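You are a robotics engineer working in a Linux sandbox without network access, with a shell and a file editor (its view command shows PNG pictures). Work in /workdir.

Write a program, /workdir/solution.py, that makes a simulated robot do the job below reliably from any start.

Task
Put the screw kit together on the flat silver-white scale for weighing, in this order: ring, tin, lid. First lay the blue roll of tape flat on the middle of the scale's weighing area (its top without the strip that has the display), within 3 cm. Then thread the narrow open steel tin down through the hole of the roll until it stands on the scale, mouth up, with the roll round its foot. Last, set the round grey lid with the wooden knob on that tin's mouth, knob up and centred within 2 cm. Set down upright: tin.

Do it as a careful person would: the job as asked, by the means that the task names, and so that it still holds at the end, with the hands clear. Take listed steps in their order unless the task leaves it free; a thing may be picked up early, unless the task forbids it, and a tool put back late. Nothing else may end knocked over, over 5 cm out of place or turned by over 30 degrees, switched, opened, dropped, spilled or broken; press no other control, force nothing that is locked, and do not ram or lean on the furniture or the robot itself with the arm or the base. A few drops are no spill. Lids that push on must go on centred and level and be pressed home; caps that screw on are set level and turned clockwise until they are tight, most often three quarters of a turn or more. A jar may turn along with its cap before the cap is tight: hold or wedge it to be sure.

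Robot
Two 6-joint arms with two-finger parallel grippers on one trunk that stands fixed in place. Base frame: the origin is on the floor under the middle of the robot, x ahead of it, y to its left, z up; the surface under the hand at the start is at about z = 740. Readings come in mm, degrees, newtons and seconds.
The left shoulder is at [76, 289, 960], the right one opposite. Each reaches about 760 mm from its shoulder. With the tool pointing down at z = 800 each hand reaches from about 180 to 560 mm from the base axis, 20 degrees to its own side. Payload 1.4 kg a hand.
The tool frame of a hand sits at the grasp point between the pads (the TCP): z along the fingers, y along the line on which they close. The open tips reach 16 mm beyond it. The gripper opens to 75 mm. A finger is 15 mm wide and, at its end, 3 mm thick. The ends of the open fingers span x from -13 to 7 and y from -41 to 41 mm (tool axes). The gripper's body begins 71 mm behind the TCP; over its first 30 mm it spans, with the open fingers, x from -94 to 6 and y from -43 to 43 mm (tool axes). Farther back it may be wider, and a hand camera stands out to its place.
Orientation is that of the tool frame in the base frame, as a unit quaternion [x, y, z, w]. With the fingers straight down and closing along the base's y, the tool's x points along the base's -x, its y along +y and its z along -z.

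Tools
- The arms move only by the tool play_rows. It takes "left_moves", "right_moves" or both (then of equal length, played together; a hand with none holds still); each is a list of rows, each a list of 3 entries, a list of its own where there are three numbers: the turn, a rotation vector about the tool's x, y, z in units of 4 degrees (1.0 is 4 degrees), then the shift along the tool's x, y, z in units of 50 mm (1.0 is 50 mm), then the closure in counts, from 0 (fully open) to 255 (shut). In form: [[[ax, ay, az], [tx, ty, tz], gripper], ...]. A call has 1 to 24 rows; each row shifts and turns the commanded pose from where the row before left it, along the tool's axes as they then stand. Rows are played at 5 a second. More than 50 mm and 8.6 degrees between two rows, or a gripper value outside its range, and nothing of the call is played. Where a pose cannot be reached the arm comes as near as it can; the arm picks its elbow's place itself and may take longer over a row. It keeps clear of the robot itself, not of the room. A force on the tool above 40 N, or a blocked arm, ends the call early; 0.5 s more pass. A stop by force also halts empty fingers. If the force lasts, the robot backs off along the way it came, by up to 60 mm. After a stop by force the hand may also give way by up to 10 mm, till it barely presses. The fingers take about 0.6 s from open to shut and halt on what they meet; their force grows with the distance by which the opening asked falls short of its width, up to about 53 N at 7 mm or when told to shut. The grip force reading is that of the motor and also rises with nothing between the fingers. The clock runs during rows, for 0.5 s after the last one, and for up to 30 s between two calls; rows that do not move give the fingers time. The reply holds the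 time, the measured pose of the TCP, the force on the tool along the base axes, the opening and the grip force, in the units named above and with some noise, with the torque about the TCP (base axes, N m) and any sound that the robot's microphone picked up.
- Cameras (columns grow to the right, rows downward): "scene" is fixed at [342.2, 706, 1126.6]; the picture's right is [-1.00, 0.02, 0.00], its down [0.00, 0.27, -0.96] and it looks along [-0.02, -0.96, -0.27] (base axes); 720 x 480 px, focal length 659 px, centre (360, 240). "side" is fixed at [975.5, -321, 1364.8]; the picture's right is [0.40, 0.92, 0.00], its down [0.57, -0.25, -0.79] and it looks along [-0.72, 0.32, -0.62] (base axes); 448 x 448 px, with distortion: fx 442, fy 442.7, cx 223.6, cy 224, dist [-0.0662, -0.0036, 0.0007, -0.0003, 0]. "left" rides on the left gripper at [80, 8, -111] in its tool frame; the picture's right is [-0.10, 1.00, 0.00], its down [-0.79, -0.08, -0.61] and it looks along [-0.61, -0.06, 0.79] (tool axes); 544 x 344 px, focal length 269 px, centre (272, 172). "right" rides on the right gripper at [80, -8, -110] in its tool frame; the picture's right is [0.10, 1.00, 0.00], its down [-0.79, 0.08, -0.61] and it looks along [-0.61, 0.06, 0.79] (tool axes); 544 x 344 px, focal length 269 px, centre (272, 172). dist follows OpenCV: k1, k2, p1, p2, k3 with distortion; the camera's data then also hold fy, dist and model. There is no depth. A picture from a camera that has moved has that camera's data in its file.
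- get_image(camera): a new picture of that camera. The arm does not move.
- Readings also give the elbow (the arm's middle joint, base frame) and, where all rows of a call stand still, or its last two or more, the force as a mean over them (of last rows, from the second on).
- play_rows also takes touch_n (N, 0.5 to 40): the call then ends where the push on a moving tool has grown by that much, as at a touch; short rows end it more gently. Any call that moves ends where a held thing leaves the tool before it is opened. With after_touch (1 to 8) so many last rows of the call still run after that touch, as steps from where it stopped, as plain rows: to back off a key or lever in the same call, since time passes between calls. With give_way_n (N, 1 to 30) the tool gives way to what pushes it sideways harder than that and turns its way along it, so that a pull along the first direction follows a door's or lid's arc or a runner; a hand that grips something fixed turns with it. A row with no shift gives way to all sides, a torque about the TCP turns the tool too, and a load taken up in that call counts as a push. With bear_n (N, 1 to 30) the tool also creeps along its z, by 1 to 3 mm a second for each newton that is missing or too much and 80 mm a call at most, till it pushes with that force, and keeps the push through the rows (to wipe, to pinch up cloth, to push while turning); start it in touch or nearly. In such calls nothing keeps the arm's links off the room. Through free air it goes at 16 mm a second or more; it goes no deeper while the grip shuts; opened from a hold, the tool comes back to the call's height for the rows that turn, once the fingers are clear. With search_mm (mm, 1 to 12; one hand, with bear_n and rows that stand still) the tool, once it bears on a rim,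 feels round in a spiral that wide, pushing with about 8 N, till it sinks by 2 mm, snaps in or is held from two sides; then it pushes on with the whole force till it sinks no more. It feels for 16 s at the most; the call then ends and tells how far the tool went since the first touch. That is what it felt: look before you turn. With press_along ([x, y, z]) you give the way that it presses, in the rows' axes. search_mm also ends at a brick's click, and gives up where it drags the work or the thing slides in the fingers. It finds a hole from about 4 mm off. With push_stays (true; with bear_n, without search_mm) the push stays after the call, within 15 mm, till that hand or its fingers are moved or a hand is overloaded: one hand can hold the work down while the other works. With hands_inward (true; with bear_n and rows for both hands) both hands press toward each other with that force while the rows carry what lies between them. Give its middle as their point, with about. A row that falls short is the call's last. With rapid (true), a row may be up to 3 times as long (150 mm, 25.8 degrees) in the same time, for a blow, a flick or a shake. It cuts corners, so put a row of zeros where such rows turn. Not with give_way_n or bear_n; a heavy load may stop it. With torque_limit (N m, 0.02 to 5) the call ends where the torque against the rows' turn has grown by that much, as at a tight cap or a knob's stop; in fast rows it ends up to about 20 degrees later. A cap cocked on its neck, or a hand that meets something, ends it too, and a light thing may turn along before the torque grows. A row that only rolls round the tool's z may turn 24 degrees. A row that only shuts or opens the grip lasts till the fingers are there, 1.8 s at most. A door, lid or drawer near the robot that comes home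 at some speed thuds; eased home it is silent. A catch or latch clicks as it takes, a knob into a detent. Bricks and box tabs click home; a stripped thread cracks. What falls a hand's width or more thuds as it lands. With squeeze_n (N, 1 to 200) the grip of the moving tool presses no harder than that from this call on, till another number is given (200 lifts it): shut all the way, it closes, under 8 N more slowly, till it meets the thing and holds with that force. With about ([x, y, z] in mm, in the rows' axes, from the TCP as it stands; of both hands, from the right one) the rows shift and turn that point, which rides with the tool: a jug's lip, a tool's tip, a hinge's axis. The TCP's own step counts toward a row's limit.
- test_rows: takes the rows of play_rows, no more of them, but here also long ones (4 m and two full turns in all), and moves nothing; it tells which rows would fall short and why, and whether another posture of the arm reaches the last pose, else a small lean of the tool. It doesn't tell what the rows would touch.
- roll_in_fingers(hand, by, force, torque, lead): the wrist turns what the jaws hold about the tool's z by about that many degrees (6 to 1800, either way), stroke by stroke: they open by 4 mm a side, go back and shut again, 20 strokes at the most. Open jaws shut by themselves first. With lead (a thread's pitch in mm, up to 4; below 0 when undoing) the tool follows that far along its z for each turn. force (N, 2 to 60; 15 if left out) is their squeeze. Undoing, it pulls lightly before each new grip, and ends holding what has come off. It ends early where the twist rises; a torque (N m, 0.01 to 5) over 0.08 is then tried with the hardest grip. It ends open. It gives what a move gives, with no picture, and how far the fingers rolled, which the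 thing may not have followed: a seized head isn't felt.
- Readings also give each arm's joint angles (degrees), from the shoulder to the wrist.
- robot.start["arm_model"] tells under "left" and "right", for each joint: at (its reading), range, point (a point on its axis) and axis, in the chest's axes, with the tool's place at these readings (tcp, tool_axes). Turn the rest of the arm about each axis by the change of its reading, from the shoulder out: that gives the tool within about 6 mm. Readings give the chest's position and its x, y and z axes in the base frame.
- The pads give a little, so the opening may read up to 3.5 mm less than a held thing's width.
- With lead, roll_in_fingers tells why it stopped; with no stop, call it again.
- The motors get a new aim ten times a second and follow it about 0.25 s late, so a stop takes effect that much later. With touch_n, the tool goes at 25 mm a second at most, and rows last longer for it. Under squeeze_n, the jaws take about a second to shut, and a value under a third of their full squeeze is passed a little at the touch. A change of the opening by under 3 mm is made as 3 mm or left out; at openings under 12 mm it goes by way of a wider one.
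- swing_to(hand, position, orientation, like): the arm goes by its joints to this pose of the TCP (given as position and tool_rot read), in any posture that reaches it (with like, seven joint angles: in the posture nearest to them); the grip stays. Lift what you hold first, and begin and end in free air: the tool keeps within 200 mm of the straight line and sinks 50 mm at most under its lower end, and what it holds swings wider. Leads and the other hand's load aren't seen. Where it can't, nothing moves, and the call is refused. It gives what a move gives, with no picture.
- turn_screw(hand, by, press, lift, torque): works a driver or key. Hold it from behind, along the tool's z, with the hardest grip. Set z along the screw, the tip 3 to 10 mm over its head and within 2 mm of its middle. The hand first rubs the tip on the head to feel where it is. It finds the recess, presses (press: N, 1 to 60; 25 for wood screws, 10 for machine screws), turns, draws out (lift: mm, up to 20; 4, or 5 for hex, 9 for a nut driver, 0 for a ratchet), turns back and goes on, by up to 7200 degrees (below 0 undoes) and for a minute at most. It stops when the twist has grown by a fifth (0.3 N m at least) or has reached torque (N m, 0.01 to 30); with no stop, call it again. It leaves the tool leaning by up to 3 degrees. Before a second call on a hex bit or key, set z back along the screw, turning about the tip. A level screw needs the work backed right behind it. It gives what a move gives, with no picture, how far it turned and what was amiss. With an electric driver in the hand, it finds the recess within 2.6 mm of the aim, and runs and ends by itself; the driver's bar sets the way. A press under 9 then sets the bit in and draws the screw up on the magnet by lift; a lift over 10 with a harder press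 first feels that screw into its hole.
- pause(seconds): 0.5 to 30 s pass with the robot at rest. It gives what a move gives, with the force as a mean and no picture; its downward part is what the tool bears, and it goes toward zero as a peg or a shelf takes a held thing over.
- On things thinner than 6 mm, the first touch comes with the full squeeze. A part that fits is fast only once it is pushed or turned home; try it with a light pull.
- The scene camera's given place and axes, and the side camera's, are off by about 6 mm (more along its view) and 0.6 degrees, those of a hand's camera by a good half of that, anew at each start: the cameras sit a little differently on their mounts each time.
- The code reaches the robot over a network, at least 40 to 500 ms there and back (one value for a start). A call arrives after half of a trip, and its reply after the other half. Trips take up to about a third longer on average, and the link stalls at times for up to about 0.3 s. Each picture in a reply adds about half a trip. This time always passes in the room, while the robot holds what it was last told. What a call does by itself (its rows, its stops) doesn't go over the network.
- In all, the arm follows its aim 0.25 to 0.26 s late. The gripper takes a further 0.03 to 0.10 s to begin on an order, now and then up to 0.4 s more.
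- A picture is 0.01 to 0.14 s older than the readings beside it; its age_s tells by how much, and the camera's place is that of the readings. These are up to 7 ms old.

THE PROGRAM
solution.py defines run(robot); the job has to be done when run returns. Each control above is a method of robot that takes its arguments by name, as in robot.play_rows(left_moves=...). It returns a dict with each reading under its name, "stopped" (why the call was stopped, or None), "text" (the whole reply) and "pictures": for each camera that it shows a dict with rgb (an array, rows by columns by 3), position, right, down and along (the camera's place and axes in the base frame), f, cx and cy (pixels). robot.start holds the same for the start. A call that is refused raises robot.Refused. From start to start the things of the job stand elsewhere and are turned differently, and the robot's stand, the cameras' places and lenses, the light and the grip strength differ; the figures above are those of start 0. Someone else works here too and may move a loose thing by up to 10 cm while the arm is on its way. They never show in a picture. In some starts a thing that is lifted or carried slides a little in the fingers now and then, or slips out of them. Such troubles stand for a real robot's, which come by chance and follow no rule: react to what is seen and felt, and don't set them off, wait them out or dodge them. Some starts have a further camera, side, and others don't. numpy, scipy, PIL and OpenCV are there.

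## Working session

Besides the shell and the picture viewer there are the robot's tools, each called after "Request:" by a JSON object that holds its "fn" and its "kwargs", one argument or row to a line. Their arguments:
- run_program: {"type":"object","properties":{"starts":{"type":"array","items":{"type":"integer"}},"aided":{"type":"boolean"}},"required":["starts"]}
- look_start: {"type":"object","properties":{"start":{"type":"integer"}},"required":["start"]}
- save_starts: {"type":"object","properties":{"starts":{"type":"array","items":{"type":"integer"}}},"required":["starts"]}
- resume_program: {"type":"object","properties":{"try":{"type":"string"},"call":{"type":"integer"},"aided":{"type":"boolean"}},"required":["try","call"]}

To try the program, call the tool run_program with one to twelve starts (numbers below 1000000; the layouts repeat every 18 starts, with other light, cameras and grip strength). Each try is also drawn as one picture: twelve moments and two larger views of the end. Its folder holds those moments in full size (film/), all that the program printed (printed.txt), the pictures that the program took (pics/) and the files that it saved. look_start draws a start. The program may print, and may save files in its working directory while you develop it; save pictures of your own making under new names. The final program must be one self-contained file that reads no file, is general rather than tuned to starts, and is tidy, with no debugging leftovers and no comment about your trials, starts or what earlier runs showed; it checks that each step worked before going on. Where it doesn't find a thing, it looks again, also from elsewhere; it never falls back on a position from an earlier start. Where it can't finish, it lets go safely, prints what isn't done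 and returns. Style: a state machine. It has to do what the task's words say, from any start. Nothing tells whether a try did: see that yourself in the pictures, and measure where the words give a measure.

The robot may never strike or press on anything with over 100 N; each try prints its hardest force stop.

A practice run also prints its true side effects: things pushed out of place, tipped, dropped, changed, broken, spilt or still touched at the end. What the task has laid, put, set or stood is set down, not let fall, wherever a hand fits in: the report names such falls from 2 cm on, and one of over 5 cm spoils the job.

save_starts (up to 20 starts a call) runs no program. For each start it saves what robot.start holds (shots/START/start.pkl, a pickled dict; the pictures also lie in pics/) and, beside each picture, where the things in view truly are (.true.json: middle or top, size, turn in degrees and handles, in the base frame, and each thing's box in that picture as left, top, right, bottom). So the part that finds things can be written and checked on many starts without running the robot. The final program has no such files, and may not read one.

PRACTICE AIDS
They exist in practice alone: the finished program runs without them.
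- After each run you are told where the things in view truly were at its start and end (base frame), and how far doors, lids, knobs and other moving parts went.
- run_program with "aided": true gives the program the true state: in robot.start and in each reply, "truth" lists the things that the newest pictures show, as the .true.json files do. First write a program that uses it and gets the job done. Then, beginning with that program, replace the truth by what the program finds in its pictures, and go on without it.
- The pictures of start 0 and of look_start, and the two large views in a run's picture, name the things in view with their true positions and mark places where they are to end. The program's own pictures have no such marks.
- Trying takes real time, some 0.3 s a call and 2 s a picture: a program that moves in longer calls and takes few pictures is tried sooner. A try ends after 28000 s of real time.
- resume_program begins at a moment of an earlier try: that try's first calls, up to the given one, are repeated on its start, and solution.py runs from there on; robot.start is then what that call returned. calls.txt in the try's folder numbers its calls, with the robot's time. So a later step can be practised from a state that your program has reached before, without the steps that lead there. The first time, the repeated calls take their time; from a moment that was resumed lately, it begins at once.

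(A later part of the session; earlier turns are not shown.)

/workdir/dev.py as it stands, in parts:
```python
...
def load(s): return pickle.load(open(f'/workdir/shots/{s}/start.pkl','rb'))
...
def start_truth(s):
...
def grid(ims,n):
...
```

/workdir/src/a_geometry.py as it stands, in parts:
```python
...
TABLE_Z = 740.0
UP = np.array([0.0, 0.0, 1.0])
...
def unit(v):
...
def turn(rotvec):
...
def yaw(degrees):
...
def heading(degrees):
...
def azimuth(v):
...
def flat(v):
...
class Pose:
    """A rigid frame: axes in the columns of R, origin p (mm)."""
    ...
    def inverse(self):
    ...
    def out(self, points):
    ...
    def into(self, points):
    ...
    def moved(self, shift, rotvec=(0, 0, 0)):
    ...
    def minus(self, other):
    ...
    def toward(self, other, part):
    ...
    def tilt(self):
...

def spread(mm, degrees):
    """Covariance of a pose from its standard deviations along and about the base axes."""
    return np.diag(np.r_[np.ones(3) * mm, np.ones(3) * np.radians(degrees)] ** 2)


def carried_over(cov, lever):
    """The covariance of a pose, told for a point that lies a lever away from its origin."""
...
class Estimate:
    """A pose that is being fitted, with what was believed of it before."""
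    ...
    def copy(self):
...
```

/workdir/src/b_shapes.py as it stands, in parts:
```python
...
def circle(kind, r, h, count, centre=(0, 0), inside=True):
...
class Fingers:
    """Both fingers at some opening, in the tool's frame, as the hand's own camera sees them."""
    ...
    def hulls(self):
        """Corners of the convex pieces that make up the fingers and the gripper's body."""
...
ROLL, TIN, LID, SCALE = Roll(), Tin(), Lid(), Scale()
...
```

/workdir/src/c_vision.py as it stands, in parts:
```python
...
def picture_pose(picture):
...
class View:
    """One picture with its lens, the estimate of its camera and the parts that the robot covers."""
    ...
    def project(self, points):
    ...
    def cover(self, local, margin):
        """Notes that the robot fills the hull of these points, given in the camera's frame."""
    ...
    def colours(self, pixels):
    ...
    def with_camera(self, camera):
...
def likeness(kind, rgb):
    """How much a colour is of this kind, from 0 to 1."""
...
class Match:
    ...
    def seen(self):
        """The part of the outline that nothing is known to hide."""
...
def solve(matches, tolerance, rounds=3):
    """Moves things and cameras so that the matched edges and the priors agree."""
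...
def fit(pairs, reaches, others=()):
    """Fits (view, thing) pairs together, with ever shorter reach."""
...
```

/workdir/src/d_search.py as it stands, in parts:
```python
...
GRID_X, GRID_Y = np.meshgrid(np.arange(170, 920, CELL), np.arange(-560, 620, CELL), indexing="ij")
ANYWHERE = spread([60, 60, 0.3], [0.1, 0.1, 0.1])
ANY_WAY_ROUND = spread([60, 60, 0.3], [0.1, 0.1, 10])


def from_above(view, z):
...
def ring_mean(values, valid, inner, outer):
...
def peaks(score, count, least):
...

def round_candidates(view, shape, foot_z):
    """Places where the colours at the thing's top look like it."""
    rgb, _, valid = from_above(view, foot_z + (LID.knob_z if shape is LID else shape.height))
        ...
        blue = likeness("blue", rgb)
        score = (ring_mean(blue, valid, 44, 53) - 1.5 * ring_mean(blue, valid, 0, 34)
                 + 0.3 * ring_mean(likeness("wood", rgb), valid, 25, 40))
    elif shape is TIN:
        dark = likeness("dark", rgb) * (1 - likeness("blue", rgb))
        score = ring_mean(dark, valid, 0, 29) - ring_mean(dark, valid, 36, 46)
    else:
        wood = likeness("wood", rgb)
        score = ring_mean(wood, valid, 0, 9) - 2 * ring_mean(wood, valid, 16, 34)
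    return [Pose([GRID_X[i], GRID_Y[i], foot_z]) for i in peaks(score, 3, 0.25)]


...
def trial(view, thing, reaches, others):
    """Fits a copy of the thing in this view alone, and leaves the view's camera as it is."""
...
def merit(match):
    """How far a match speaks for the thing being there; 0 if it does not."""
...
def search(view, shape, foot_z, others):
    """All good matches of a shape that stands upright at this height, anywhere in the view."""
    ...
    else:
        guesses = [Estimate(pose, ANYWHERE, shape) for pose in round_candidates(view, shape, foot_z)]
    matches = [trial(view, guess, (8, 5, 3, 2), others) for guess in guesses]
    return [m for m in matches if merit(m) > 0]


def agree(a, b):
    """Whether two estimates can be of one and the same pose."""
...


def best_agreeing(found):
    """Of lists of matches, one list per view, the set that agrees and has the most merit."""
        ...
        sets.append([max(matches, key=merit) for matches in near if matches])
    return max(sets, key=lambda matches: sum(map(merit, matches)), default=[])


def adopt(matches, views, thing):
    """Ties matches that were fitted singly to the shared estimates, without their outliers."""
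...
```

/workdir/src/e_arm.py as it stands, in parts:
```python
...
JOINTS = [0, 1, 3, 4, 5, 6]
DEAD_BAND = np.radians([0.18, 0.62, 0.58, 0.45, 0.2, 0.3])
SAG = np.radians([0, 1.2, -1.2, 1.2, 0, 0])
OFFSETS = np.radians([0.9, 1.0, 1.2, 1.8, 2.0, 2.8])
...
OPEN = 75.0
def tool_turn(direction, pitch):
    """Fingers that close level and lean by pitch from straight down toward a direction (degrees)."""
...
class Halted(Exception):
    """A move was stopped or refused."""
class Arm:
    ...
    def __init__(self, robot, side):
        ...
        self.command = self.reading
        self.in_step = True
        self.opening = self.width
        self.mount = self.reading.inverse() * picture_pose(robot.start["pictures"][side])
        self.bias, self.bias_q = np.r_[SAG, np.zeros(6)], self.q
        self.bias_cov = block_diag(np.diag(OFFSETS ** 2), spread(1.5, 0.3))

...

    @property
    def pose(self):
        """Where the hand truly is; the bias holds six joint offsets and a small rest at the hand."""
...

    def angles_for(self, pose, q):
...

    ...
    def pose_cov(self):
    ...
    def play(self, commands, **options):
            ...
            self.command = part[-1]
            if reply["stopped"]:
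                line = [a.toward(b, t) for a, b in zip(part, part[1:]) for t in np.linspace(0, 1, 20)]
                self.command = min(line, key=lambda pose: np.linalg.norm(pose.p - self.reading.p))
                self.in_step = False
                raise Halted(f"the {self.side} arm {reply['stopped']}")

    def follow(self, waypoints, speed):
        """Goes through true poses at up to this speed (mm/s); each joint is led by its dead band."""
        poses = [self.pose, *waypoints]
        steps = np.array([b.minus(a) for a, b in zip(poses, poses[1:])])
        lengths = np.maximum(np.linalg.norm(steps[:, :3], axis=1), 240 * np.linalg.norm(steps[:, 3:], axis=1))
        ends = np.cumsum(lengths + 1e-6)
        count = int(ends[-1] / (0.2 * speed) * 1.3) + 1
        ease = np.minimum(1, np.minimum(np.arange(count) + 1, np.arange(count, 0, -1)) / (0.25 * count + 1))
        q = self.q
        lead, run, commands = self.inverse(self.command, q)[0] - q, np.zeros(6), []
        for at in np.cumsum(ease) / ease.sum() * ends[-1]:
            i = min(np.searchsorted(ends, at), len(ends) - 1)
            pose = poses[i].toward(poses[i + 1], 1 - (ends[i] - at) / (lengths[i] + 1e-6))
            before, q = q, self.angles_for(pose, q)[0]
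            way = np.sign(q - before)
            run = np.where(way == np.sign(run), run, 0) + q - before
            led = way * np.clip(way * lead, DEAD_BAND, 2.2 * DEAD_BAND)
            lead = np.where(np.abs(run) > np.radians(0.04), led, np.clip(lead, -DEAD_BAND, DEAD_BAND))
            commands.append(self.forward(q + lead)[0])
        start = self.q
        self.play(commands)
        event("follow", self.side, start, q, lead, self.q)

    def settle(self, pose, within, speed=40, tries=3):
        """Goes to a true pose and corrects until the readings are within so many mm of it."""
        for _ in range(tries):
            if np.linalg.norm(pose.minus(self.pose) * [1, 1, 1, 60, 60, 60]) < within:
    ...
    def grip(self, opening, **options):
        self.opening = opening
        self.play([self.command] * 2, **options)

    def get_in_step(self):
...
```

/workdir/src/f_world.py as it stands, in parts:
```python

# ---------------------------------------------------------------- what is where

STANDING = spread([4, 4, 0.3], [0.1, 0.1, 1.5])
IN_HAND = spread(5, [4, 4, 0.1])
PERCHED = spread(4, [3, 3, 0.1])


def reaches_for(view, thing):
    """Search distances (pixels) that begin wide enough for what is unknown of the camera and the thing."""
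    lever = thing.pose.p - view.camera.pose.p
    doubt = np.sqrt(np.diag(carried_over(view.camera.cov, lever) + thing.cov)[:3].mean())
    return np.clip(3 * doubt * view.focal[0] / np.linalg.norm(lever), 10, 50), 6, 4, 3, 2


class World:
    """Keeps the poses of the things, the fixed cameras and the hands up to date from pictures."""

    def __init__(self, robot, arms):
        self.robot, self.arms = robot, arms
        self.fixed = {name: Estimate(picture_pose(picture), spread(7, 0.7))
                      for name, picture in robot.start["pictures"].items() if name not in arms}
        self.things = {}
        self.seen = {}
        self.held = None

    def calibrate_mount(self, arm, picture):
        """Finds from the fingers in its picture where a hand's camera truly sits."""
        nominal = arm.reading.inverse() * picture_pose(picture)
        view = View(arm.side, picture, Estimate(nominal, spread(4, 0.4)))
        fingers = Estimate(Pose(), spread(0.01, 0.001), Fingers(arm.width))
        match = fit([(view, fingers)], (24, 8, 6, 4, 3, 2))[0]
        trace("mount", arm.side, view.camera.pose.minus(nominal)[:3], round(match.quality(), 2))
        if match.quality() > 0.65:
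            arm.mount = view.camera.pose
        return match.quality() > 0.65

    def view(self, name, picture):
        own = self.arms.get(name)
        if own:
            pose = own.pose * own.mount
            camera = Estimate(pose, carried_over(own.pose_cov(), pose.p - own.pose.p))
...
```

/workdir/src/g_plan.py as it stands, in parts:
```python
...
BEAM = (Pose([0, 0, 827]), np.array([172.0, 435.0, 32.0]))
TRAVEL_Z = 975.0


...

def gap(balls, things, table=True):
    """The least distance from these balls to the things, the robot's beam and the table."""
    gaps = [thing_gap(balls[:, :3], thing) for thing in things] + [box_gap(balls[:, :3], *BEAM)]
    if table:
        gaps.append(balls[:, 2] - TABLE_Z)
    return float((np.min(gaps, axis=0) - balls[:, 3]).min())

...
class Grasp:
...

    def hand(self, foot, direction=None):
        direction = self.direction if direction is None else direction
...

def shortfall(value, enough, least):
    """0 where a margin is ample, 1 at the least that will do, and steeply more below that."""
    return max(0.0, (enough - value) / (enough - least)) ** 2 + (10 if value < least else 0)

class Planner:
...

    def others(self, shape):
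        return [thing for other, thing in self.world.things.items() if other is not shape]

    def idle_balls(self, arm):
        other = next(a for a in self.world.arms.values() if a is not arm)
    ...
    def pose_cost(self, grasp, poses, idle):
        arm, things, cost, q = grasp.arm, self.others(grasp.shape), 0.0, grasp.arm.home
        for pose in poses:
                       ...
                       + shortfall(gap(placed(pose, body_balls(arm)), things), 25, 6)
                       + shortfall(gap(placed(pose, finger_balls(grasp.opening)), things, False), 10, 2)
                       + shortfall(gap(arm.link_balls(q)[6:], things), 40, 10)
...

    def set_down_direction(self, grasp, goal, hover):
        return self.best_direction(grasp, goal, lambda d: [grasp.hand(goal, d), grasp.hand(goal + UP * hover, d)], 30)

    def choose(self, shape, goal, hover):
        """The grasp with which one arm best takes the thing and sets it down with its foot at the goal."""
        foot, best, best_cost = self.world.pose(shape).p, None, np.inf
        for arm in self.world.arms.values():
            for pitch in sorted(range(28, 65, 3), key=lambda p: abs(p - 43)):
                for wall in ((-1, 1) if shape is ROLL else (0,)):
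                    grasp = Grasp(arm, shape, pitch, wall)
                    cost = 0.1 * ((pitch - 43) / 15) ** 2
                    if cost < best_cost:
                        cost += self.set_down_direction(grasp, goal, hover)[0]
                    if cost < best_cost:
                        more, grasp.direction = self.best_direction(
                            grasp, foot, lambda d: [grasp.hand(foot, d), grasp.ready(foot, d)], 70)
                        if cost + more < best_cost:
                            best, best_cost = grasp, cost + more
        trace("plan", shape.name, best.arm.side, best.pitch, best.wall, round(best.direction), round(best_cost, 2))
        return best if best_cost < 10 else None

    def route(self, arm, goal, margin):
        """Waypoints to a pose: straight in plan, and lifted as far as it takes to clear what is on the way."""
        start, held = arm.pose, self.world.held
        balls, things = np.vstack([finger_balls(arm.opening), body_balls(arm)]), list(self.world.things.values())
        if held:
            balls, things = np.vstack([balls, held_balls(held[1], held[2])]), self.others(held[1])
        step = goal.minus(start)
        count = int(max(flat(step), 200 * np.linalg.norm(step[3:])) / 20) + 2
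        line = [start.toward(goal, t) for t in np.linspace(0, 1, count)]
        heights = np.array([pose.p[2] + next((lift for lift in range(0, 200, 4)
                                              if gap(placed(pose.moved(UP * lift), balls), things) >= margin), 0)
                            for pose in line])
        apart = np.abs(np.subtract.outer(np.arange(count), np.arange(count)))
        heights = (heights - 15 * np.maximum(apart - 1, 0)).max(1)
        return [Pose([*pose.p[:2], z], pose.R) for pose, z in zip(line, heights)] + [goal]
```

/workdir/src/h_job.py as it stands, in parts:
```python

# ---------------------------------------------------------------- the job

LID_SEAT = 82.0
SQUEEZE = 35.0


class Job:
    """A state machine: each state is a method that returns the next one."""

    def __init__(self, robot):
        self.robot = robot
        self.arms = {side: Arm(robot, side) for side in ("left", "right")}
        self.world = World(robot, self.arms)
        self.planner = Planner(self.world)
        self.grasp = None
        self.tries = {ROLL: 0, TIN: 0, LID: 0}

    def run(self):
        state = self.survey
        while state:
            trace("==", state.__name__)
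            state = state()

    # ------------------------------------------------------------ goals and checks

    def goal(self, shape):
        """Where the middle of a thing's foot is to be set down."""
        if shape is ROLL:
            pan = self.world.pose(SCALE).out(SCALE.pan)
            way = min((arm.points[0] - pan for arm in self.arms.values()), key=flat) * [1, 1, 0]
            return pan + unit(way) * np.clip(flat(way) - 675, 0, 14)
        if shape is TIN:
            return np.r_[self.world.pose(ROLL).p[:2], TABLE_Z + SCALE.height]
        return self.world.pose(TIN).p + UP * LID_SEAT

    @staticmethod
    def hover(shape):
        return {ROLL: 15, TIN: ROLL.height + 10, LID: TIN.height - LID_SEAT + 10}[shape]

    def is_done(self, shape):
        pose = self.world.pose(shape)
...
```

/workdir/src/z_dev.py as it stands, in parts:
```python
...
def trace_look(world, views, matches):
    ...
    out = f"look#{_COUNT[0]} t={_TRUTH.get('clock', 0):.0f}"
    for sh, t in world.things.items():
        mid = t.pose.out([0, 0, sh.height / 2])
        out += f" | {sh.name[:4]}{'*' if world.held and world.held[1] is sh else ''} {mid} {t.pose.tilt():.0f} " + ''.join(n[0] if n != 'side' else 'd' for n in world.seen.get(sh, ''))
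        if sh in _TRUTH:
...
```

```bash
cd /workdir && python3 - <<'EOF'
p='src/a_geometry.py';s=open(p).read()
s=s.replace('''

def spread(mm, degrees):''','''
    def leaning(self):
        """The same origin and z axis, without any turn about that axis."""
        return Pose(self.p, turn(unit(np.cross(UP, self.R[:, 2])) * np.radians(self.tilt())))


def spread(mm, degrees):''')
open(p,'w').write(s)

p='src/e_arm.py';s=open(p).read()
s=s.replace("DEAD_BAND = np.radians([0.18, 0.62, 0.58, 0.45, 0.2, 0.3])\n","")
s=s.replace('''        self.in_step = True
        self.opening = self.width
        self.mount = self.reading.inverse() * picture_pose(robot.start["pictures"][side])
''','''        self.in_step, self.slack = True, np.zeros(6)
        self.opening = self.width
        self.given_mount = self.reading.inverse() * picture_pose(robot.start["pictures"][side])
        self.mount, self.mount_quality = self.given_mount, 0.6
''')
s=s.replace('''    @property
    def pose(self):''','''    def note_camera(self, picture):
        self.reading = picture_pose(picture) * self.given_mount.inverse()
        self.q = self.inverse(self.reading, self.q)[0]

    @property
    def pose(self):''')
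a=s.index("            if reply[\"stopped\"]:");b=s.index("    def settle(")
s=s[:a]+'''            if reply["stopped"]:
                self.command, self.in_step, self.slack = self.reading, False, np.zeros(6)
                raise Halted(f"the {self.side} arm {reply['stopped']}")

    def dead_band(self, q):
        """How far friction lets each joint trail its command; at the shoulder this grows with the reach."""
        points = self.forward(q)[1]
        return np.radians([0.18, max(0.3, 0.0019 * flat(points[3] - points[1])), 0.4, 0.3, 0.2, 0.28])

    def follow(self, waypoints, speed):
        """Goes through true poses at up to this speed (mm/s); each joint is led by its dead band."""
        poses = [self.pose, *waypoints]
        steps = np.array([b.minus(a) for a, b in zip(poses, poses[1:])])
        lengths = np.maximum(np.linalg.norm(steps[:, :3], axis=1), 240 * np.linalg.norm(steps[:, 3:], axis=1)) + 1e-6
        ends = np.cumsum(lengths)
        count = int(ends[-1] / (0.2 * speed) * 1.3) + 1
        ease = np.minimum(1, np.minimum(np.arange(count) + 1, np.arange(count, 0, -1)) / (0.25 * count + 1))
        q, travel, commands = self.q, np.zeros(6), []
        sag = np.clip(self.inverse(self.command, q)[0] - q - self.slack, -0.03, 0.03)
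        for at in np.cumsum(ease) / ease.sum() * ends[-1]:
            i = min(np.searchsorted(ends, at), len(ends) - 1)
            before, q = q, self.angles_for(poses[i].toward(poses[i + 1], 1 - (ends[i] - at) / lengths[i]), q)[0]
            way = np.sign(q - before)
            travel = np.where(way == np.sign(travel), travel, 0) + q - before
            self.slack = np.where(np.abs(travel) > np.radians(0.06), way * self.dead_band(q), self.slack)
            commands.append(self.forward(q + sag + self.slack)[0])
        start = self.q
        self.play(commands)
        event("follow", self.side, start, q, sag + self.slack, self.q)
        trace("        move", np.round(poses[-1].p - poses[0].p).astype(int), "err", self.pose.p - poses[-1].p, "sag", np.degrees(sag))

'''+s[b:]
s=s.replace('''        self.opening = opening
        self.play([self.command] * 2, **options)
''','''        self.opening = opening
        self.play([self.command] * 4, **options)
''')
open(p,'w').write(s)

p='src/d_search.py';s=open(p).read()
s=s.replace('''ANY_WAY_ROUND = spread([60, 60, 0.3], [0.1, 0.1, 10])
''','''ANY_WAY_ROUND = spread([60, 60, 0.3], [0.1, 0.1, 10])
ASKEW = spread(20, [15, 15, 0.1])
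''')
s=s.replace('''def round_candidates(view, shape, foot_z):
    """Places where the colours at the thing's top look like it."""''','''def colour_score(view, shape, foot_z):
    """For each place of the grid, how much the colours at the height of the thing's top look like it."""''')
s=s.replace('''        score = (ring_mean(blue, valid, 44, 53) - 1.5 * ring_mean(blue, valid, 0, 34)
                 + 0.3 * ring_mean(likeness("wood", rgb), valid, 25, 40))
    elif shape is TIN:
        dark = likeness("dark", rgb) * (1 - likeness("blue", rgb))
        score = ring_mean(dark, valid, 0, 29) - ring_mean(dark, valid, 36, 46)
    else:
        wood = likeness("wood", rgb)
        score = ring_mean(wood, valid, 0, 9) - 2 * ring_mean(wood, valid, 16, 34)
    return [Pose([GRID_X[i], GRID_Y[i], foot_z]) for i in peaks(score, 3, 0.25)]
''','''        return (ring_mean(blue, valid, 44, 53) - 1.5 * ring_mean(blue, valid, 0, 34)
                + 0.3 * ring_mean(likeness("wood", rgb), valid, 25, 40))
    if shape is TIN:
        dark = likeness("dark", rgb) * (1 - likeness("blue", rgb))
        return ring_mean(dark, valid, 0, 29) - ring_mean(dark, valid, 36, 46)
    wood = likeness("wood", rgb)
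    return ring_mean(wood, valid, 0, 9) - 2 * ring_mean(wood, valid, 16, 34)
''')
s=s.replace('''        guesses = [Estimate(pose, ANYWHERE, shape) for pose in round_candidates(view, shape, foot_z)]
''','''        guesses = [Estimate(Pose([GRID_X[i], GRID_Y[i], foot_z]), ANYWHERE, shape)
                   for i in peaks(colour_score(view, shape, foot_z), 3, 0.25)]
''')
s=s.replace('''def agree(a, b):''','''def likely_places(views, shape):
    """Upright poses, at any height, at which the colours in several views look like the thing."""
    places = []
    for z in TABLE_Z + np.arange(0, 120, 12):
        score = sum(np.clip(colour_score(view, shape, z), 0, 0.7) for view in views)
        places += [(score[i], Pose([GRID_X[i], GRID_Y[i], z])) for i in peaks(score, 2, 0.5)]
    chosen = []
    for _, pose in sorted(places, key=lambda place: -place[0]):
        if len(chosen) < 3 and all(np.linalg.norm(pose.p - other.p) > 20 for other in chosen):
            chosen.append(pose)
    return chosen


def search_askew(views, shape, places, others):
    """The best matches, in all views together, of a thing that may lean any way near one of these poses."""
    best = []
    leans = [np.eye(3)] + [turn(heading(way) * np.radians(16)) for way in range(0, 360, 60)]
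    for place in places:
        top = place.out(UP * shape.height)
        for lean in leans:
            thing = Estimate(Pose(top - lean @ (top - place.p), lean @ place.R), ASKEW, shape)
            pairs = [(view.with_camera(Estimate(view.camera.pose, view.camera.cov)), thing) for view in views]
            matches = [m for m in fit(pairs, (14, 8, 6, 4, 3, 2), others) if merit(m) > 0]
            if len(matches) > 1 and total_merit(matches) > total_merit(best):
                best = matches
    return best


def total_merit(matches):
    return sum(map(merit, matches))


def agree(a, b):''')
s=s.replace("key=lambda matches: sum(map(merit, matches))","key=total_merit")
open(p,'w').write(s)

open('src/f_world.py','w').write('''

# ---------------------------------------------------------------- what is where

STANDING = spread([4, 4, 0.3], [0.1, 0.1, 1.5])
LOOSE = spread(5, [4, 4, 0.1])
LEVELS = (TABLE_Z, TABLE_Z + SCALE.height)
SHAPES = (ROLL, TIN, LID, SCALE)


def reaches_for(view, thing):
    """Search distances (pixels) that begin wide enough for what is unknown of the camera and the thing."""
    lever = thing.pose.p - view.camera.pose.p
    doubt = np.sqrt(np.diag(carried_over(view.camera.cov, lever) + thing.cov)[:3].mean())
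    return np.clip(3 * doubt * view.focal[0] / np.linalg.norm(lever), 10, 50), 6, 4, 3, 2


class World:
    """Keeps the poses of the things, the fixed cameras and the hands up to date from pictures."""

    def __init__(self, robot, arms):
        self.robot, self.arms = robot, arms
        self.fixed = {name: Estimate(picture_pose(picture), spread(7, 0.7))
                      for name, picture in robot.start["pictures"].items() if name not in arms}
        self.things = {}
        self.seen = {shape: [] for shape in SHAPES}
        self.holder = self.held = self.grip = None

    def pose(self, shape):
        return self.holder.pose * self.grip if shape is self.held else self.things[shape].pose

    def others(self, shape):
        return [thing for other, thing in self.things.items() if other is not shape]

    def put(self, shape, pose):
        """Notes where a thing rests; flat on the table or on the scale if it is as good as that."""
        level = min(LEVELS, key=lambda z: abs(z - pose.p[2]))
        if pose.tilt() < 2.5 and abs(pose.p[2] - level) < 2.5:
            R = yaw(azimuth(pose.R[:, 0])) if shape is SCALE else None
            self.things[shape] = Estimate(Pose([*pose.p[:2], level], R), STANDING, shape)
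        else:
            self.things[shape] = Estimate(pose if shape is SCALE else pose.leaning(), LOOSE, shape)

    def pick(self, arm, shape, pose):
        event("pick", arm.side, shape.name, arm.pose.inverse() * pose)
        self.holder, self.held, self.grip = arm, shape, arm.pose.inverse() * pose
        del self.things[shape]

    def let_go(self, pose=None):
        """The held thing now rests at this pose, or it is not known where."""
        event("drop", pose)
        if pose:
            self.put(self.held, pose)
        self.holder = self.held = self.grip = None

    # ------------------------------------------------------------ looking

    def take_pictures(self):
        return {name: self.robot.get_image(camera=name)["pictures"][name] for name in (*self.fixed, *self.arms)}

    @staticmethod
    def calibrate_mount(arm, picture):
        """Finds from the fingers in its picture where a hand's camera truly sits."""
        view = View(arm.side, picture, Estimate(arm.given_mount, spread(4, 0.4)))
        fingers = Estimate(Pose(), spread(0.01, 0.001), Fingers(arm.width))
        quality = fit([(view, fingers)], (24, 8, 6, 4, 3, 2))[0].quality()
        trace("mount", arm.side, view.camera.pose.minus(arm.given_mount)[:3], round(quality, 2))
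        if quality > arm.mount_quality:
            arm.mount, arm.mount_quality = view.camera.pose, quality

    def view(self, name, picture):
        own = self.arms.get(name)
        if own:
            pose = own.pose * own.mount
            camera = Estimate(pose, carried_over(own.pose_cov(), pose.p - own.pose.p))
        else:
            camera = Estimate(self.fixed[name].pose, self.fixed[name].cov + spread(0.1, 0.01))
        view = View(name, picture, camera)
        for arm in self.arms.values():
            if arm is own:
                for hull in Fingers(arm.width).hulls():
                    view.cover(arm.mount.into(hull), 0.7)
                continue
            for hull in arm.hand_hulls():
                view.cover(camera.pose.into(arm.pose.out(hull)), 3)
            for ball in arm.link_balls(arm.q):
                view.cover(camera.pose.into(ball[:3]) + circle("any", ball[3], 0, 10)[1], 3)
        return view

    def expected(self):
        things = {shape: thing.copy() for shape, thing in self.things.items()}
        if self.held:
            pose = self.pose(self.held).leaning()
            cov = LOOSE + carried_over(self.holder.pose_cov(), pose.p - self.holder.pose.p)
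            things[self.held] = Estimate(pose, cov, self.held)
        return things

    @staticmethod
    def is_borne(thing, things):
        if thing.shape is SCALE or SCALE not in things:
            return True
        inset = (SCALE.half - np.abs(things[SCALE].pose.into(thing.pose.p)[:2])).min()
        return inset > -10 if thing.pose.p[2] > np.mean(LEVELS) else inset < 0

    def sight(self, shape, views, things):
        """The matches of one thing: near where it is expected, else upright anywhere, else askew."""
        guess = things.get(shape)
        others = [thing for other, thing in things.items() if other is not shape]
        found, in_view = [[] for _ in views], len(views)
        if guess:
            tried = [trial(view, guess, reaches_for(view, guess), others) for view in views]
            found = [[m] if merit(m) > 0 else [] for m in tried]
            in_view = sum(m.seen() > 0.45 for m in tried)
            trace("   ", shape.name, *(f"{m.view.name}:{m.quality():.2f}/{m.seen():.2f}" for m in tried))
        near = best = best_agreeing(found)

        def is_sure(matches):
            return not in_view or total_merit(matches) >= 0.15 and 2 * len(matches) >= in_view

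        if not is_sure(best) and shape is not self.held:
            for foot_z in LEVELS[:1 if shape is SCALE or SCALE not in things else 2]:
                for view, matches in zip(views, found):
                    matches += [m for m in search(view, shape, foot_z, others) if self.is_borne(m.thing, things)]
            best = best_agreeing(found)
            trace("    searched", shape.name, *(f"{m.view.name}:{merit(m):.2f}" for m in best))
        if not is_sure(best) and shape is not SCALE:
            places = ([guess.pose] if guess else []) + ([] if shape is self.held else likely_places(views, shape))
            best = max(best, search_askew(views, shape, places, others), key=total_merit)
            trace("    askew", shape.name, *(f"{m.view.name}:{merit(m):.2f}" for m in best))
        if total_merit(best) >= 0.25:
            return best
        return near if total_merit(near) >= 0.1 else []

    def look(self, pictures=None):
        """Takes a picture with each camera and fits all things, cameras and hands to them together."""
        pictures = pictures or self.take_pictures()
        for side, arm in self.arms.items():
            arm.note_camera(pictures[side])
            if arm.mount_quality < 0.93 and arm.width > OPEN - 2:
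                self.calibrate_mount(arm, pictures[side])
        views = [self.view(name, picture) for name, picture in pictures.items()]
        things, matches = self.expected(), []
        for shape in SHAPES:
            found = self.sight(shape, views, things)
            if found:
                things[shape] = min(found, key=lambda m: np.trace(m.thing.cov[:3, :3])).thing.copy()
                matches += adopt(found, views, things[shape])
                solve(matches, 30)
                solve(matches, 2)
        pairs = [(m.view, m.thing) for m in matches]
        if pairs:
            pairs += self.glimpses(pairs, things)
            matches = fit(pairs, (4, 3, 2), list(things.values()))
        self.keep(pairs, things)
        trace_look(self, views, matches)

    @staticmethod
    def glimpses(pairs, things):
        """Further pairs of a view and a thing of which a small part shows right where it should."""
        more = []
        for view in dict.fromkeys(view for view, _ in pairs):
            for thing in things.values():
                if (view, thing) not in pairs:
                    others = [other for other in things.values() if other is not thing]
                    if trial(view, Estimate(thing.pose, thing.cov, thing.shape), (4, 3, 2), others).quality() > 0.65:
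                        more.append((view, thing))
        return more

    def keep(self, pairs, things):
        for view in dict.fromkeys(view for view, _ in pairs):
            if view.name in self.arms:
                arm = self.arms[view.name]
                pose = view.camera.pose * arm.mount.inverse()
                arm.seen_at(pose, carried_over(view.camera.cov, pose.p - view.camera.pose.p))
            else:
                self.fixed[view.name] = view.camera
        for shape in SHAPES:
            self.seen[shape] = [view.name for view, thing in pairs if thing.shape is shape]
            if self.seen[shape] and shape is self.held:
                self.grip = self.holder.pose.inverse() * things[shape].pose
            elif self.seen[shape]:
                self.put(shape, things[shape].pose)
''')

p='src/g_plan.py';s=open(p).read()
s=s.replace('''def gap(balls, things, table=True):
    """The least distance from these balls to the things, the robot's beam and the table."""
    gaps = [thing_gap(balls[:, :3], thing) for thing in things] + [box_gap(balls[:, :3], *BEAM)]
    if table:
        gaps.append(balls[:, 2] - TABLE_Z)
    return''','''def gap(balls, things, floor=TABLE_Z):
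    """The least distance from these balls to the things, the robot's beam and a floor."""
    gaps = [thing_gap(balls[:, :3], thing) for thing in things] + [box_gap(balls[:, :3], *BEAM), balls[:, 2] - floor]
    return''')
a=s.index("    def hand(self, foot");b=s.index("def shortfall")
s=s[:a]+'''    def hand(self, thing, direction=None):
        """The hand's pose that holds a thing at this pose."""
        direction = self.direction if direction is None else direction
        return thing * Pose(yaw(direction) @ self.offset, tool_turn(direction, self.pitch))

    def ready(self, thing, direction=None):
        """The pose before the last approach, from which the hand's camera sees the thing."""
        direction = self.direction if direction is None else direction
        return self.hand(thing, direction).moved(UP * self.above - heading(direction) * self.back)

    def close_by(self, thing):
        """The pose in which the fingers are just clear of the thing."""
        return self.hand(thing).moved(-27 * heading(self.direction) if self.shape is TIN else 22 * thing.R[:, 2])

    def holds(self):
        return self.width[0] < self.arm.width < self.width[1]


'''+s[b:]
s=s.replace('''    def others(self, shape):
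        return [thing for other, thing in self.world.things.items() if other is not shape]

''','')
s=s.replace("self.others(grasp.shape)","self.world.others(grasp.shape)").replace("things, False), 10, 2)","things, TABLE_Z - 10), 10, 2)")
a=s.index("    def set_down_direction(")
s=s[:a]+'''    def set_down_direction(self, grasp, goal, hover):
        ends = Pose(goal), Pose(goal + UP * hover)
        return self.best_direction(grasp, goal, lambda d: [grasp.hand(end, d) for end in ends], 30)

    def choose(self, shape, goal, hover, failed):
        """The grasp with which one arm best takes the thing and sets it down with its foot at the goal."""
        thing, best, best_cost = self.world.pose(shape), None, BARRED
        for arm in self.world.arms.values():
            for pitch in sorted(range(28, 68, 3), key=lambda p: abs(p - 43)):
                for wall in ((-1, 1) if shape is ROLL else (0,)):
                    grasp = Grasp(arm, shape, pitch, wall)
                    cost = 0.1 * ((pitch - 43) / 15) ** 2 + sum(
                        0.6 * (g.arm is arm and g.shape is shape and g.wall == wall) / (1 + abs(g.pitch - pitch) / 6)
                        for g in failed)
                    if cost < best_cost:
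                        cost += self.set_down_direction(grasp, goal, hover)[0]
                    if cost < best_cost:
                        more, grasp.direction = self.best_direction(
                            grasp, thing.p, lambda d: [grasp.hand(thing, d), grasp.ready(thing, d)], 70)
                        if cost + more < best_cost:
                            best, best_cost = grasp, cost + more
        trace("plan", shape.name, goal, best and (best.arm.side, best.pitch, best.wall, round(best.direction), round(best_cost, 2)))
        return best

    def free_spot(self, shape, near):
        """A place on the table, at or beyond this one as seen from the robot, with room for the thing."""
        balls = held_balls(shape, Pose())
        spots = [np.r_[near[:2] + (x, y), TABLE_Z] for x in (0, 25, 50) for y in range(-125, 126, 25)]
        return max(spots, key=lambda spot: min(gap(placed(Pose(spot), balls), self.world.others(shape), 0), 50)
                   - 0.1 * flat(spot - near))

    def route(self, arm, goal, margin):
        """Waypoints to a pose: straight in plan, and lifted as far as it takes to clear what is on the way."""
        world, start = self.world, arm.pose
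        balls, things = np.vstack([finger_balls(arm.opening), body_balls(arm)]), list(world.things.values())
        if world.holder is arm:
            balls = np.vstack([balls, held_balls(world.held, world.grip)])
        step = goal.minus(start)
        count = int(max(flat(step), 200 * np.linalg.norm(step[3:])) / 20) + 2
        line = [start.toward(goal, t) for t in np.linspace(0, 1, count)]
        heights = np.array([pose.p[2] + next((lift for lift in range(0, 200, 4) if gap(
            placed(pose.moved(UP * lift), balls), things, TABLE_Z + 8) >= margin), 0) for pose in line])
        apart = np.abs(np.subtract.outer(np.arange(count), np.arange(count)))
        heights = (heights - 15 * np.maximum(apart - 1, 0)).max(1)
        return [Pose([*pose.p[:2], z], pose.R) for pose, z in zip(line, heights)] + [goal]
'''
s=s.replace("(10 if value < least else 0)","(BARRED if value < least else 0)").replace("TRAVEL_Z = 975.0\n","BARRED = 10.0\n")
open(p,'w').write(s)

open('src/h_job.py','w').write('''

# ---------------------------------------------------------------- the job

ORDER = (ROLL, TIN, LID)
STEPS = {ROLL: "the roll is not seen lying on the middle of the scale",
         TIN: "the tin is not seen standing in the roll",
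         LID: "the lid is not seen sitting on the tin"}
LID_SEAT = 75.0
RIM = {ROLL: 0.0, TIN: ROLL.height, LID: TIN.height - LID_SEAT}
AIM = {ROLL: 4.0, TIN: 1.6, LID: 3.0}
SQUEEZE = 35.0
TRAVEL_Z = 975.0
LOOKOUTS = [(400, 330, -35, 10), (330, 170, 0, 0), (330, 390, -15, 20), (430, 220, -25, 25)]
MOST_PICKS, MOST_SET_DOWNS, MOST_HALTS = 8, 5, 12


class Job:
    """A state machine: each state is a method that returns the next one, or None at the end."""

    def __init__(self, robot):
        self.robot = robot
        self.arms = {side: Arm(robot, side) for side in ("left", "right")}
        self.world = World(robot, self.arms)
        self.planner = Planner(self.world)
        self.first_places = {}
        self.grasp = self.spot = self.direction = None
        self.failed_grasps = []
        self.picks = dict.fromkeys(ORDER, 0)
        self.set_downs = self.hunts = self.halts = 0

    def run(self):
        state = self.survey
        while state:
            trace("==", state.__name__)
            try:
                state = state()
            except Halted as halt:
                print(f"While in '{state.__name__}', {halt}.")
                self.halts += 1
                state = self.recover if self.halts <= MOST_HALTS else self.report

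    # ------------------------------------------------------------ goals and checks

    def pan(self):
        return self.world.pose(SCALE).out(SCALE.pan)

    def place_for(self, shape):
        """Where the middle of a thing's foot belongs; the roll's a little nearer if the reach is short."""
        if shape is ROLL:
            way = min((arm.points[0] - self.pan() for arm in self.arms.values()), key=flat) * [1, 1, 0]
            return self.pan() + unit(way) * np.clip(flat(way) - 675, 0, 14)
        if shape is TIN:
            return np.r_[self.world.pose(ROLL).p[:2], LEVELS[1]]
        return self.world.pose(TIN).p + UP * LID_SEAT

    def goal(self):
        return self.place_for(self.grasp.shape) if self.spot is None else self.spot

    def rim(self):
        """How high above its goal the held thing's foot has to pass a rim."""
        return RIM[self.grasp.shape] if self.spot is None else 0.0

    def is_done(self, shape):
        world = self.world
        if not all(s in world.things for s in (SCALE, *ORDER[:ORDER.index(shape) + 1])):
            return False
        pose = world.pose(shape)
        miss = pose.p - (self.pan() if shape is ROLL else self.place_for(shape))
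        threaded = shape is ROLL and self.is_done(TIN)
        allowed = {ROLL: 27 if threaded else 22, TIN: 9, LID: 14}[shape]
        return flat(miss) < allowed and abs(miss[2]) < 6 and pose.tilt() < 6

    def in_the_way(self, shape):
        """The uppermost of the later things that lie on or in this one, or at its place."""
        for other in reversed(ORDER[ORDER.index(shape) + 1:]):
            if other in self.world.things:
                there, room = self.world.pose(other).p, shape.radius + other.radius
                if flat(there - self.world.pose(shape).p) < room - 12 or flat(there - self.place_for(shape)) < room:
                    return other
        return None

    # ------------------------------------------------------------ moves that states share

    def park(self, arm, pose=None):
        """Lifts the empty hand and takes it to where its camera overlooks the scale."""
        if pose is None and SCALE in self.world.things:
            x, y = self.pan()[:2] + (-210, arm.sign * 330)
            pose = Pose([np.clip(x, 360, 470), np.clip(y, -400, 400), TRAVEL_Z], tool_turn(-arm.sign * 60, 35))
        here, pose = arm.pose, pose or self.lookout(arm, 0)
        inward = unit((arm.points[0] - here.p) * [1, 1, 0]) * np.clip(flat(here.p - arm.points[0]) - 560, 0, 90)
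        arm.follow([Pose(np.r_[(here.p + inward)[:2], max(here.p[2], TRAVEL_Z - 20)], here.R), pose], 200)
        arm.get_in_step()

    @staticmethod
    def lookout(arm, number):
        x, y, direction, pitch = LOOKOUTS[number % len(LOOKOUTS)]
        return Pose([x, arm.sign * y, TRAVEL_Z], tool_turn(arm.sign * direction, pitch))

    def draw_back(self):
        """Takes the open fingers away from round a thing."""
        arm = self.grasp.arm
        back = -unit(arm.pose.R[:, 2] * [1, 1, 0])
        away = {ROLL: UP * 50, TIN: UP * 35 + back * 60, LID: UP * 40 + back * 30}[self.grasp.shape]
        arm.follow([arm.pose.moved(away)], 50)

    def hand_for(self, foot):
        """The hand's pose that holds the thing upright with its foot there."""
        world = self.world
        R = world.pose(world.held).leaning().R.T @ world.holder.pose.R
        R = yaw(self.direction + 90 - azimuth(R[:, 1])) @ R
        return Pose(foot - R @ world.grip.p, R)

    def look_at_held(self):
        """Looks, and tells the way from the held thing's foot to its goal."""
        self.world.look()
        if not self.grasp.holds():
            raise Halted(f"the {self.grasp.shape.name} left the fingers")
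        miss = self.goal() - self.world.pose(self.grasp.shape).p
        trace("miss", miss, round(self.world.pose(self.grasp.shape).tilt(), 1))
        return miss

    # ------------------------------------------------------------ states: finding and choosing

    def survey(self):
        self.world.look(self.robot.start["pictures"])
        for arm in self.arms.values():
            self.park(arm)
        return self.decide

    def decide(self):
        world = self.world
        world.look()
        for shape in world.things:
            self.first_places.setdefault(shape, world.pose(shape).p)
        shape = next((s for s in ORDER if not self.is_done(s)), None)
        needed = (SCALE, *ORDER[:ORDER.index(shape or LID) + 1])
        if not all(world.seen[s] for s in needed):
            return self.hunt
        if shape is None:
            return self.report
        if self.hunts:
            self.hunts = 0
            for arm in self.arms.values():
                self.park(arm)
        if not self.plan(shape) and not (shape is TIN and self.plan(ROLL)):
            return self.report
        self.picks[self.grasp.shape] += 1
        return self.approach if self.picks[self.grasp.shape] <= MOST_PICKS else self.report

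    def plan(self, shape):
        """Chooses the grasp and the goal for a thing, or first for what is in its way."""
        blocker = self.in_the_way(shape)
        self.spot = self.planner.free_spot(blocker, self.first_places[blocker]) if blocker else None
        goal, rim = (self.spot, 0.0) if blocker else (self.place_for(shape), RIM[shape])
        grasp = self.planner.choose(blocker or shape, goal, rim + 12, self.failed_grasps)
        self.grasp = grasp or self.grasp
        return grasp is not None

    def hunt(self):
        if self.hunts == len(LOOKOUTS):
            return self.report
        for arm in self.arms.values():
            self.park(arm, self.lookout(arm, self.hunts))
        self.hunts += 1
        return self.decide

    # ------------------------------------------------------------ states: taking

    def approach(self):
        grasp, world = self.grasp, self.world
        arm, planned = grasp.arm, world.pose(grasp.shape)
        arm.opening = grasp.opening
        ready = grasp.ready(planned)
        above = Pose([*ready.p[:2], max(ready.p[2] + 60, 900)], ready.R)
        for waypoints, speed in ((self.planner.route(arm, above, 35), 170), ([ready], 80)):
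            arm.follow(waypoints, speed)
            world.look()
            if not world.seen[grasp.shape] or np.linalg.norm(world.pose(grasp.shape).p - planned.p) > 12:
                return self.withdraw
        return self.reach

    def reach(self):
        """Brings the fingers round the thing, as long as the hand's own camera shows where it is."""
        grasp, world = self.grasp, self.world
        arm, shape, planned = grasp.arm, grasp.shape, world.pose(grasp.shape)
        across = np.cross(UP, heading(grasp.direction))
        for pose_for, sideways, tries in ((grasp.close_by, 1.5 if shape is TIN else 4, 4), (grasp.hand, 5, 2)):
            if arm.side not in world.seen[shape]:
                self.failed_grasps.append(grasp)
                return self.withdraw
            for _ in range(tries):
                arm.settle(pose_for(world.pose(shape)), 1.5, 40, 2)
                world.look()
                if np.linalg.norm(world.pose(shape).p - planned.p) > 12:
                    return self.withdraw
                miss = pose_for(world.pose(shape)).p - arm.pose.p
                trace("miss", yaw(-grasp.direction) @ miss)
                if abs(miss @ across) < sideways and np.linalg.norm(miss) < 4.5:
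                    break
            if np.linalg.norm(miss) > 8:
                self.failed_grasps.append(grasp)
                return self.withdraw
        return self.take

    def take(self):
        grasp, world = self.grasp, self.world
        arm, shape = grasp.arm, grasp.shape
        arm.grip(0.0, squeeze_n=SQUEEZE)
        trace("width", arm.width)
        if not grasp.holds():
            self.failed_grasps.append(grasp)
            arm.grip(grasp.opening)
            return self.withdraw
        pose, across = world.pose(shape), arm.pose.R[:, 1] * [1, 1, 0]
        world.pick(arm, shape, pose.moved(across * (across @ (arm.pose.p - grasp.hand(pose).p))))
        self.set_downs = 0
        arm.follow([arm.pose.moved(UP * 18)], 40)
        self.look_at_held()
        return self.carry

    def withdraw(self):
        self.draw_back()
        self.park(self.grasp.arm)
        return self.decide

    # ------------------------------------------------------------ states: setting down

    def can_set_down(self):
        """Whether the goal is still as it should be and within reach; notes the best way to come at it."""
        earlier = ORDER[:ORDER.index(self.grasp.shape)] if self.spot is None else ()
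        cost, self.direction = self.planner.set_down_direction(self.grasp, self.goal(), self.rim() + 12)
        return cost < BARRED and all(map(self.is_done, earlier)) and self.set_downs < MOST_SET_DOWNS

    def carry(self):
        arm, shape = self.grasp.arm, self.grasp.shape
        if not self.can_set_down() and self.spot is None:
            self.spot, self.set_downs = self.planner.free_spot(shape, self.first_places[shape]), 0
            return self.carry
        self.set_downs += 1
        goal = self.goal()
        arm.follow(self.planner.route(arm, self.hand_for(goal + UP * (self.rim() + 20)), 16), 120)
        self.look_at_held()
        return self.carry if flat(self.goal() - goal) > 10 else self.align

    def align(self):
        """Holds the thing upright just above its goal, or above the rim that it has to pass."""
        arm, shape, world = self.grasp.arm, self.grasp.shape, self.world
        hover, goal = self.rim() + 10, self.goal()
        for attempt in range(6):
            arm.settle(self.hand_for(self.goal() + UP * hover), 1.5, 40, 2)
            miss = self.look_at_held()
            if flat(self.goal() - goal) > 10:
                break
            lenience = 1 + 0.2 * attempt
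            if world.seen[shape] and flat(miss) < AIM[shape] * lenience and world.pose(shape).tilt() < 2 * lenience:
                return self.lower
        return self.carry if self.set_downs < MOST_SET_DOWNS or self.spot is None else self.lower

    def lower(self):
        """Goes down in steps, and on only where the thing is seen to have passed the rim."""
        arm, shape, world = self.grasp.arm, self.grasp.shape, self.world
        rim = self.rim()
        for height in (rim - 9, 3, -2, -4, -7) if rim > 15 else (5, -2, -4, -7):
            arm.follow([self.hand_for(self.goal() + UP * height)], 30)
            miss = self.look_at_held()
            if -miss[2] < 1.5 and world.seen[shape]:
                return self.release
            if rim and (-miss[2] > rim - 2.5 or world.pose(shape).tilt() > 7):
                break
        if self.spot is not None:
            return self.release
        arm.follow([arm.pose.moved(UP * (rim + 12 + miss[2]))], 40)
        self.look_at_held()
        return self.carry

    def release(self):
        grasp, world = self.grasp, self.world
        rest = Pose([*world.pose(grasp.shape).p[:2], self.goal()[2]])
        grasp.arm.grip(grasp.opening)
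        world.let_go(rest)
        return self.withdraw

    # ------------------------------------------------------------ states: when something went wrong

    def recover(self):
        """After a stop: goes on with a thing that is still held, else gets clear and looks anew."""
        grasp, world = self.grasp, self.world
        if world.held:
            grasp.arm.grip(0.0)
            if grasp.holds():
                grasp.arm.follow([grasp.arm.pose.moved(UP * 15)], 40)
                self.look_at_held()
                if world.seen[grasp.shape] and np.linalg.norm(
                        grasp.hand(world.pose(grasp.shape).leaning(), azimuth(grasp.arm.pose.R[:, 2])).p
                        - grasp.arm.pose.p) < 15:
                    return self.carry
                self.spot = self.planner.free_spot(grasp.shape, self.first_places[grasp.shape])
                return self.carry
            world.let_go()
        for arm in self.arms.values():
            if not arm.in_step or grasp and arm is grasp.arm:
                if grasp and arm.width > 3:
                    arm.grip(grasp.opening)
                arm.follow([arm.pose.moved(UP * 50)], 50)
                arm.opening = OPEN
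                self.park(arm)
        return self.decide

    def report(self):
        missing = [STEPS[shape] for shape in ORDER if not (self.is_done(shape) and self.world.seen[shape])]
        print("Not done: " + "; ".join(missing) + "." if missing else "Done: roll, tin and lid are on the scale.")


def run(robot):
    Job(robot).run()
''')
p='src/z_dev.py';s=open(p).read()
s=s.replace('''    for sh, t in world.things.items():
        mid = t.pose.out([0, 0, sh.height / 2])
        out += f" | {sh.name[:4]}{'*' if world.held and world.held[1] is sh else ''} {mid} {t.pose.tilt():.0f} "''','''    for sh in SHAPES:
        if sh not in world.things and sh is not world.held:
            continue
        mid = world.pose(sh).out([0, 0, sh.height / 2])
        out += f" | {sh.name[:4]}{'*' if world.held is sh else ''} {np.round(mid).astype(int)} {world.pose(sh).tilt():.0f} "''')
open(p,'w').write(s)
EOF
bash build.sh && cat > t16.py <<'EOF'
exec(open('/workdir/dev.py').read())
import time
cams=sys.argv[1].split(',')
for s in map(int,sys.argv[2:]):
    d=load(s);d['pictures']={k:v for k,v in d['pictures'].items() if k in cams};T=start_truth(s)
    class R: start=d
    arms={k:Arm(R,k) for k in('left','right')};w=World(R,arms);t0=time.time();_TEXT.clear()
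    w.look(d['pictures'])
    print(s,f'{time.time()-t0:.1f}s',*[(str(w.pose(sh).minus(T[sh])[[0,1,5] if sh is SCALE else [0,1]]*([1,1,57.3] if sh is SCALE else 1))+''.join(n[:2] for n in w.seen[sh])) if sh in w.things else 'NONE' for sh in SHAPES],[l.strip() for l in _TEXT if 'askew' in l or 'searched scale' in l])
EOF
(python3 t16.py scene,left,right 0 1 2 3 4 5 6 7 8 > v/a.txt 2>&1 &  python3 t16.py scene,left,right 9 10 11 12 13 14 15 16 17 > v/b.txt 2>&1; wait); cat v/a.txt v/b.txt | cut -c1-250
```

```text
0 6.5s [-1.  -1.9]scrile [-0.5 -2.3]scrile [-1.7 -1.9]scrile [-1.7 -2.4 -0.1]scri ['searched scale scene:0.27 right:0.30']
1 6.0s [ 4.8 -0.5]scrile [ 6.3 -0.6]scrile [ 3.4 -1.2]scrile [ 4.5 -1.4 -0.3]scleri ['searched scale scene:0.27 left:0.37']
2 6.0s [6.  3.3]scrile [7.4 2.7]scrile [5.3 2.8]scri [ 6.1  2.5 -0.2]scrile ['searched scale scene:0.24 right:0.32 left:0.35']
3 6.2s [5.3 6.6]scrile [3.5 6.9]scrile [6.7 5.9]scrile [5.  7.8 0.2]scle ['searched scale scene:0.35']
4 6.9s [ 6.8 -2.5]scrile [ 7.7 -1.8]scrile [ 5.7 -3. ]scrile [ 6.8 -4.5 -0.3]scleri ['searched scale scene:0.30 left:0.22']
5 6.2s [9.3 6.3]scrile [7.3 6.1]scrile [10.4  5.5]scri [8.9 8.8 0.6]scrile ['searched scale scene:0.30 right:0.24']
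6 5.7s [12.9 -0. ]scrile [11.3 -0.4]scleri [13.7 -0.2]scrile [12.1  2.5  0.2]scleri ['searched scale scene:0.36 left:0.28']
7 5.9s [ 4.9 -0.1]scrile [ 3.7 -0.1]scrile [5.5 0.1]scrile NONE ['searched scale scene:0.20']
8 6.3s [10.4  1.1]scrile [10.9  0.6]scrile [9.9 0.8]scri [244.  602.  -91.6]ri ['searched scale right:0.27']
9 6.7s [ 9.5 -0.8]scrile [ 7.8 -0.9]scrile [11.4 -1. ]scrile [9.2 1.6 0.3]scrile ['searched scale scene:0.32']
10 6.8s [-2.7  0.5]scrile [1.  0.8]scleri [-4.4 -0.3]scrile [-2.2 -2.3 -0.7]scrile ['searched scale scene:0.35']
11 6.8s [ 0.6 -4.8]scrile [-1.  -5.3]scle [ 2.5 -3.8]scri [ 0.8 -3.9  0.3]scrile ['searched scale scene:0.24 right:0.36 left:0.29']
12 6.6s [13.2 -1.8]scrile [11.9 -2. ]scleri [14.2 -1.6]scri [13.2  0.9  0.6]scrile ['searched scale scene:0.36 right:0.23 left:0.26']
13 6.8s [ 4.4 -0.2]scrile [ 2.7 -0.2]scrile [ 5.3 -0.3]scrile [3.7 1.1 0.2]scleri ['searched scale scene:0.32 left:0.22']
14 5.2s [5.3 1.5]scrile [4.5 1.7]scrile [6.4 1. ]rile NONE ['searched scale scene:0.08']
15 5.9s [2.7 0.7]scrile [ 3.2 -0.2]scrile [0.6 1. ]scrile [ 1.8 -0.3 -0.2]scrile ['searched scale scene:0.39 right:0.27 left:0.30']
16 6.1s [-0.4  1.7]scrile [0.4 1.7]scrile [-0.9  1.7]scrile [ 0.   1.1 -0.1]scrile ['searched scale scene:0.37']
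17 6.9s [3.9 3.6]scrile [2.1 4.6]scrile [5.8 3. ]scrile [4.7 4.7 0.4]scle ['searched scale scene:0.33 left:0.28']
```

```bash
cd /workdir && cat > t17.py <<'EOF'
exec(open('/workdir/dev.py').read())
good=[];bad=[]
for s in map(int,sys.argv[1:]):
    d=load(s);T=start_truth(s)
    class R: start=d
    arms={k:Arm(R,k) for k in('left','right')};w=World(R,arms)
    for n,p in d['pictures'].items():
        v=w.view(n,p);others=[Estimate(T[sh],STANDING,sh) for sh in ORDER]
        for m in search(v,SCALE,TABLE_Z,others):
            if merit(m)<.1: continue
            e=m.thing.pose.minus(T[SCALE]);ok=flat(e)<45 and abs(e[5])<.2
            gx,gy=np.meshgrid(np.arange(-125,125,1.5),np.arange(-100,100,1.5),indexing='ij')
            im=m.view.colours(m.view.project(m.thing.pose.out(np.dstack([gx,gy,gx*0+18]))))[::-1,::-1,::-1].astype(np.uint8).copy()
            cv2.putText(im,f'{s}{n[:2]} {merit(m):.2f}',(2,14),0,.45,(0,255,255) if ok else (0,0,255),1)
            (good if ok else bad).append(im)
pickle.dump((good,bad),open(f'v/c{sys.argv[1]}.pkl','wb'))
EOF
(python3 t17.py 0 1 2 3 4 5 6 7 8 & python3 t17.py 9 10 11 12 13 14 15 16 17; wait); python3 - <<'EOF'
exec(open('/workdir/dev.py').read())
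g,b=pickle.load(open('v/c0.pkl','rb'));g2,b2=pickle.load(open('v/c9.pkl','rb'));print(len(g+g2),len(b+b2))
cv2.imwrite('v/r.png',grid((g+g2)[::2][:27]+(b+b2)[:27],9))
EOF
```

```text
40 17
```

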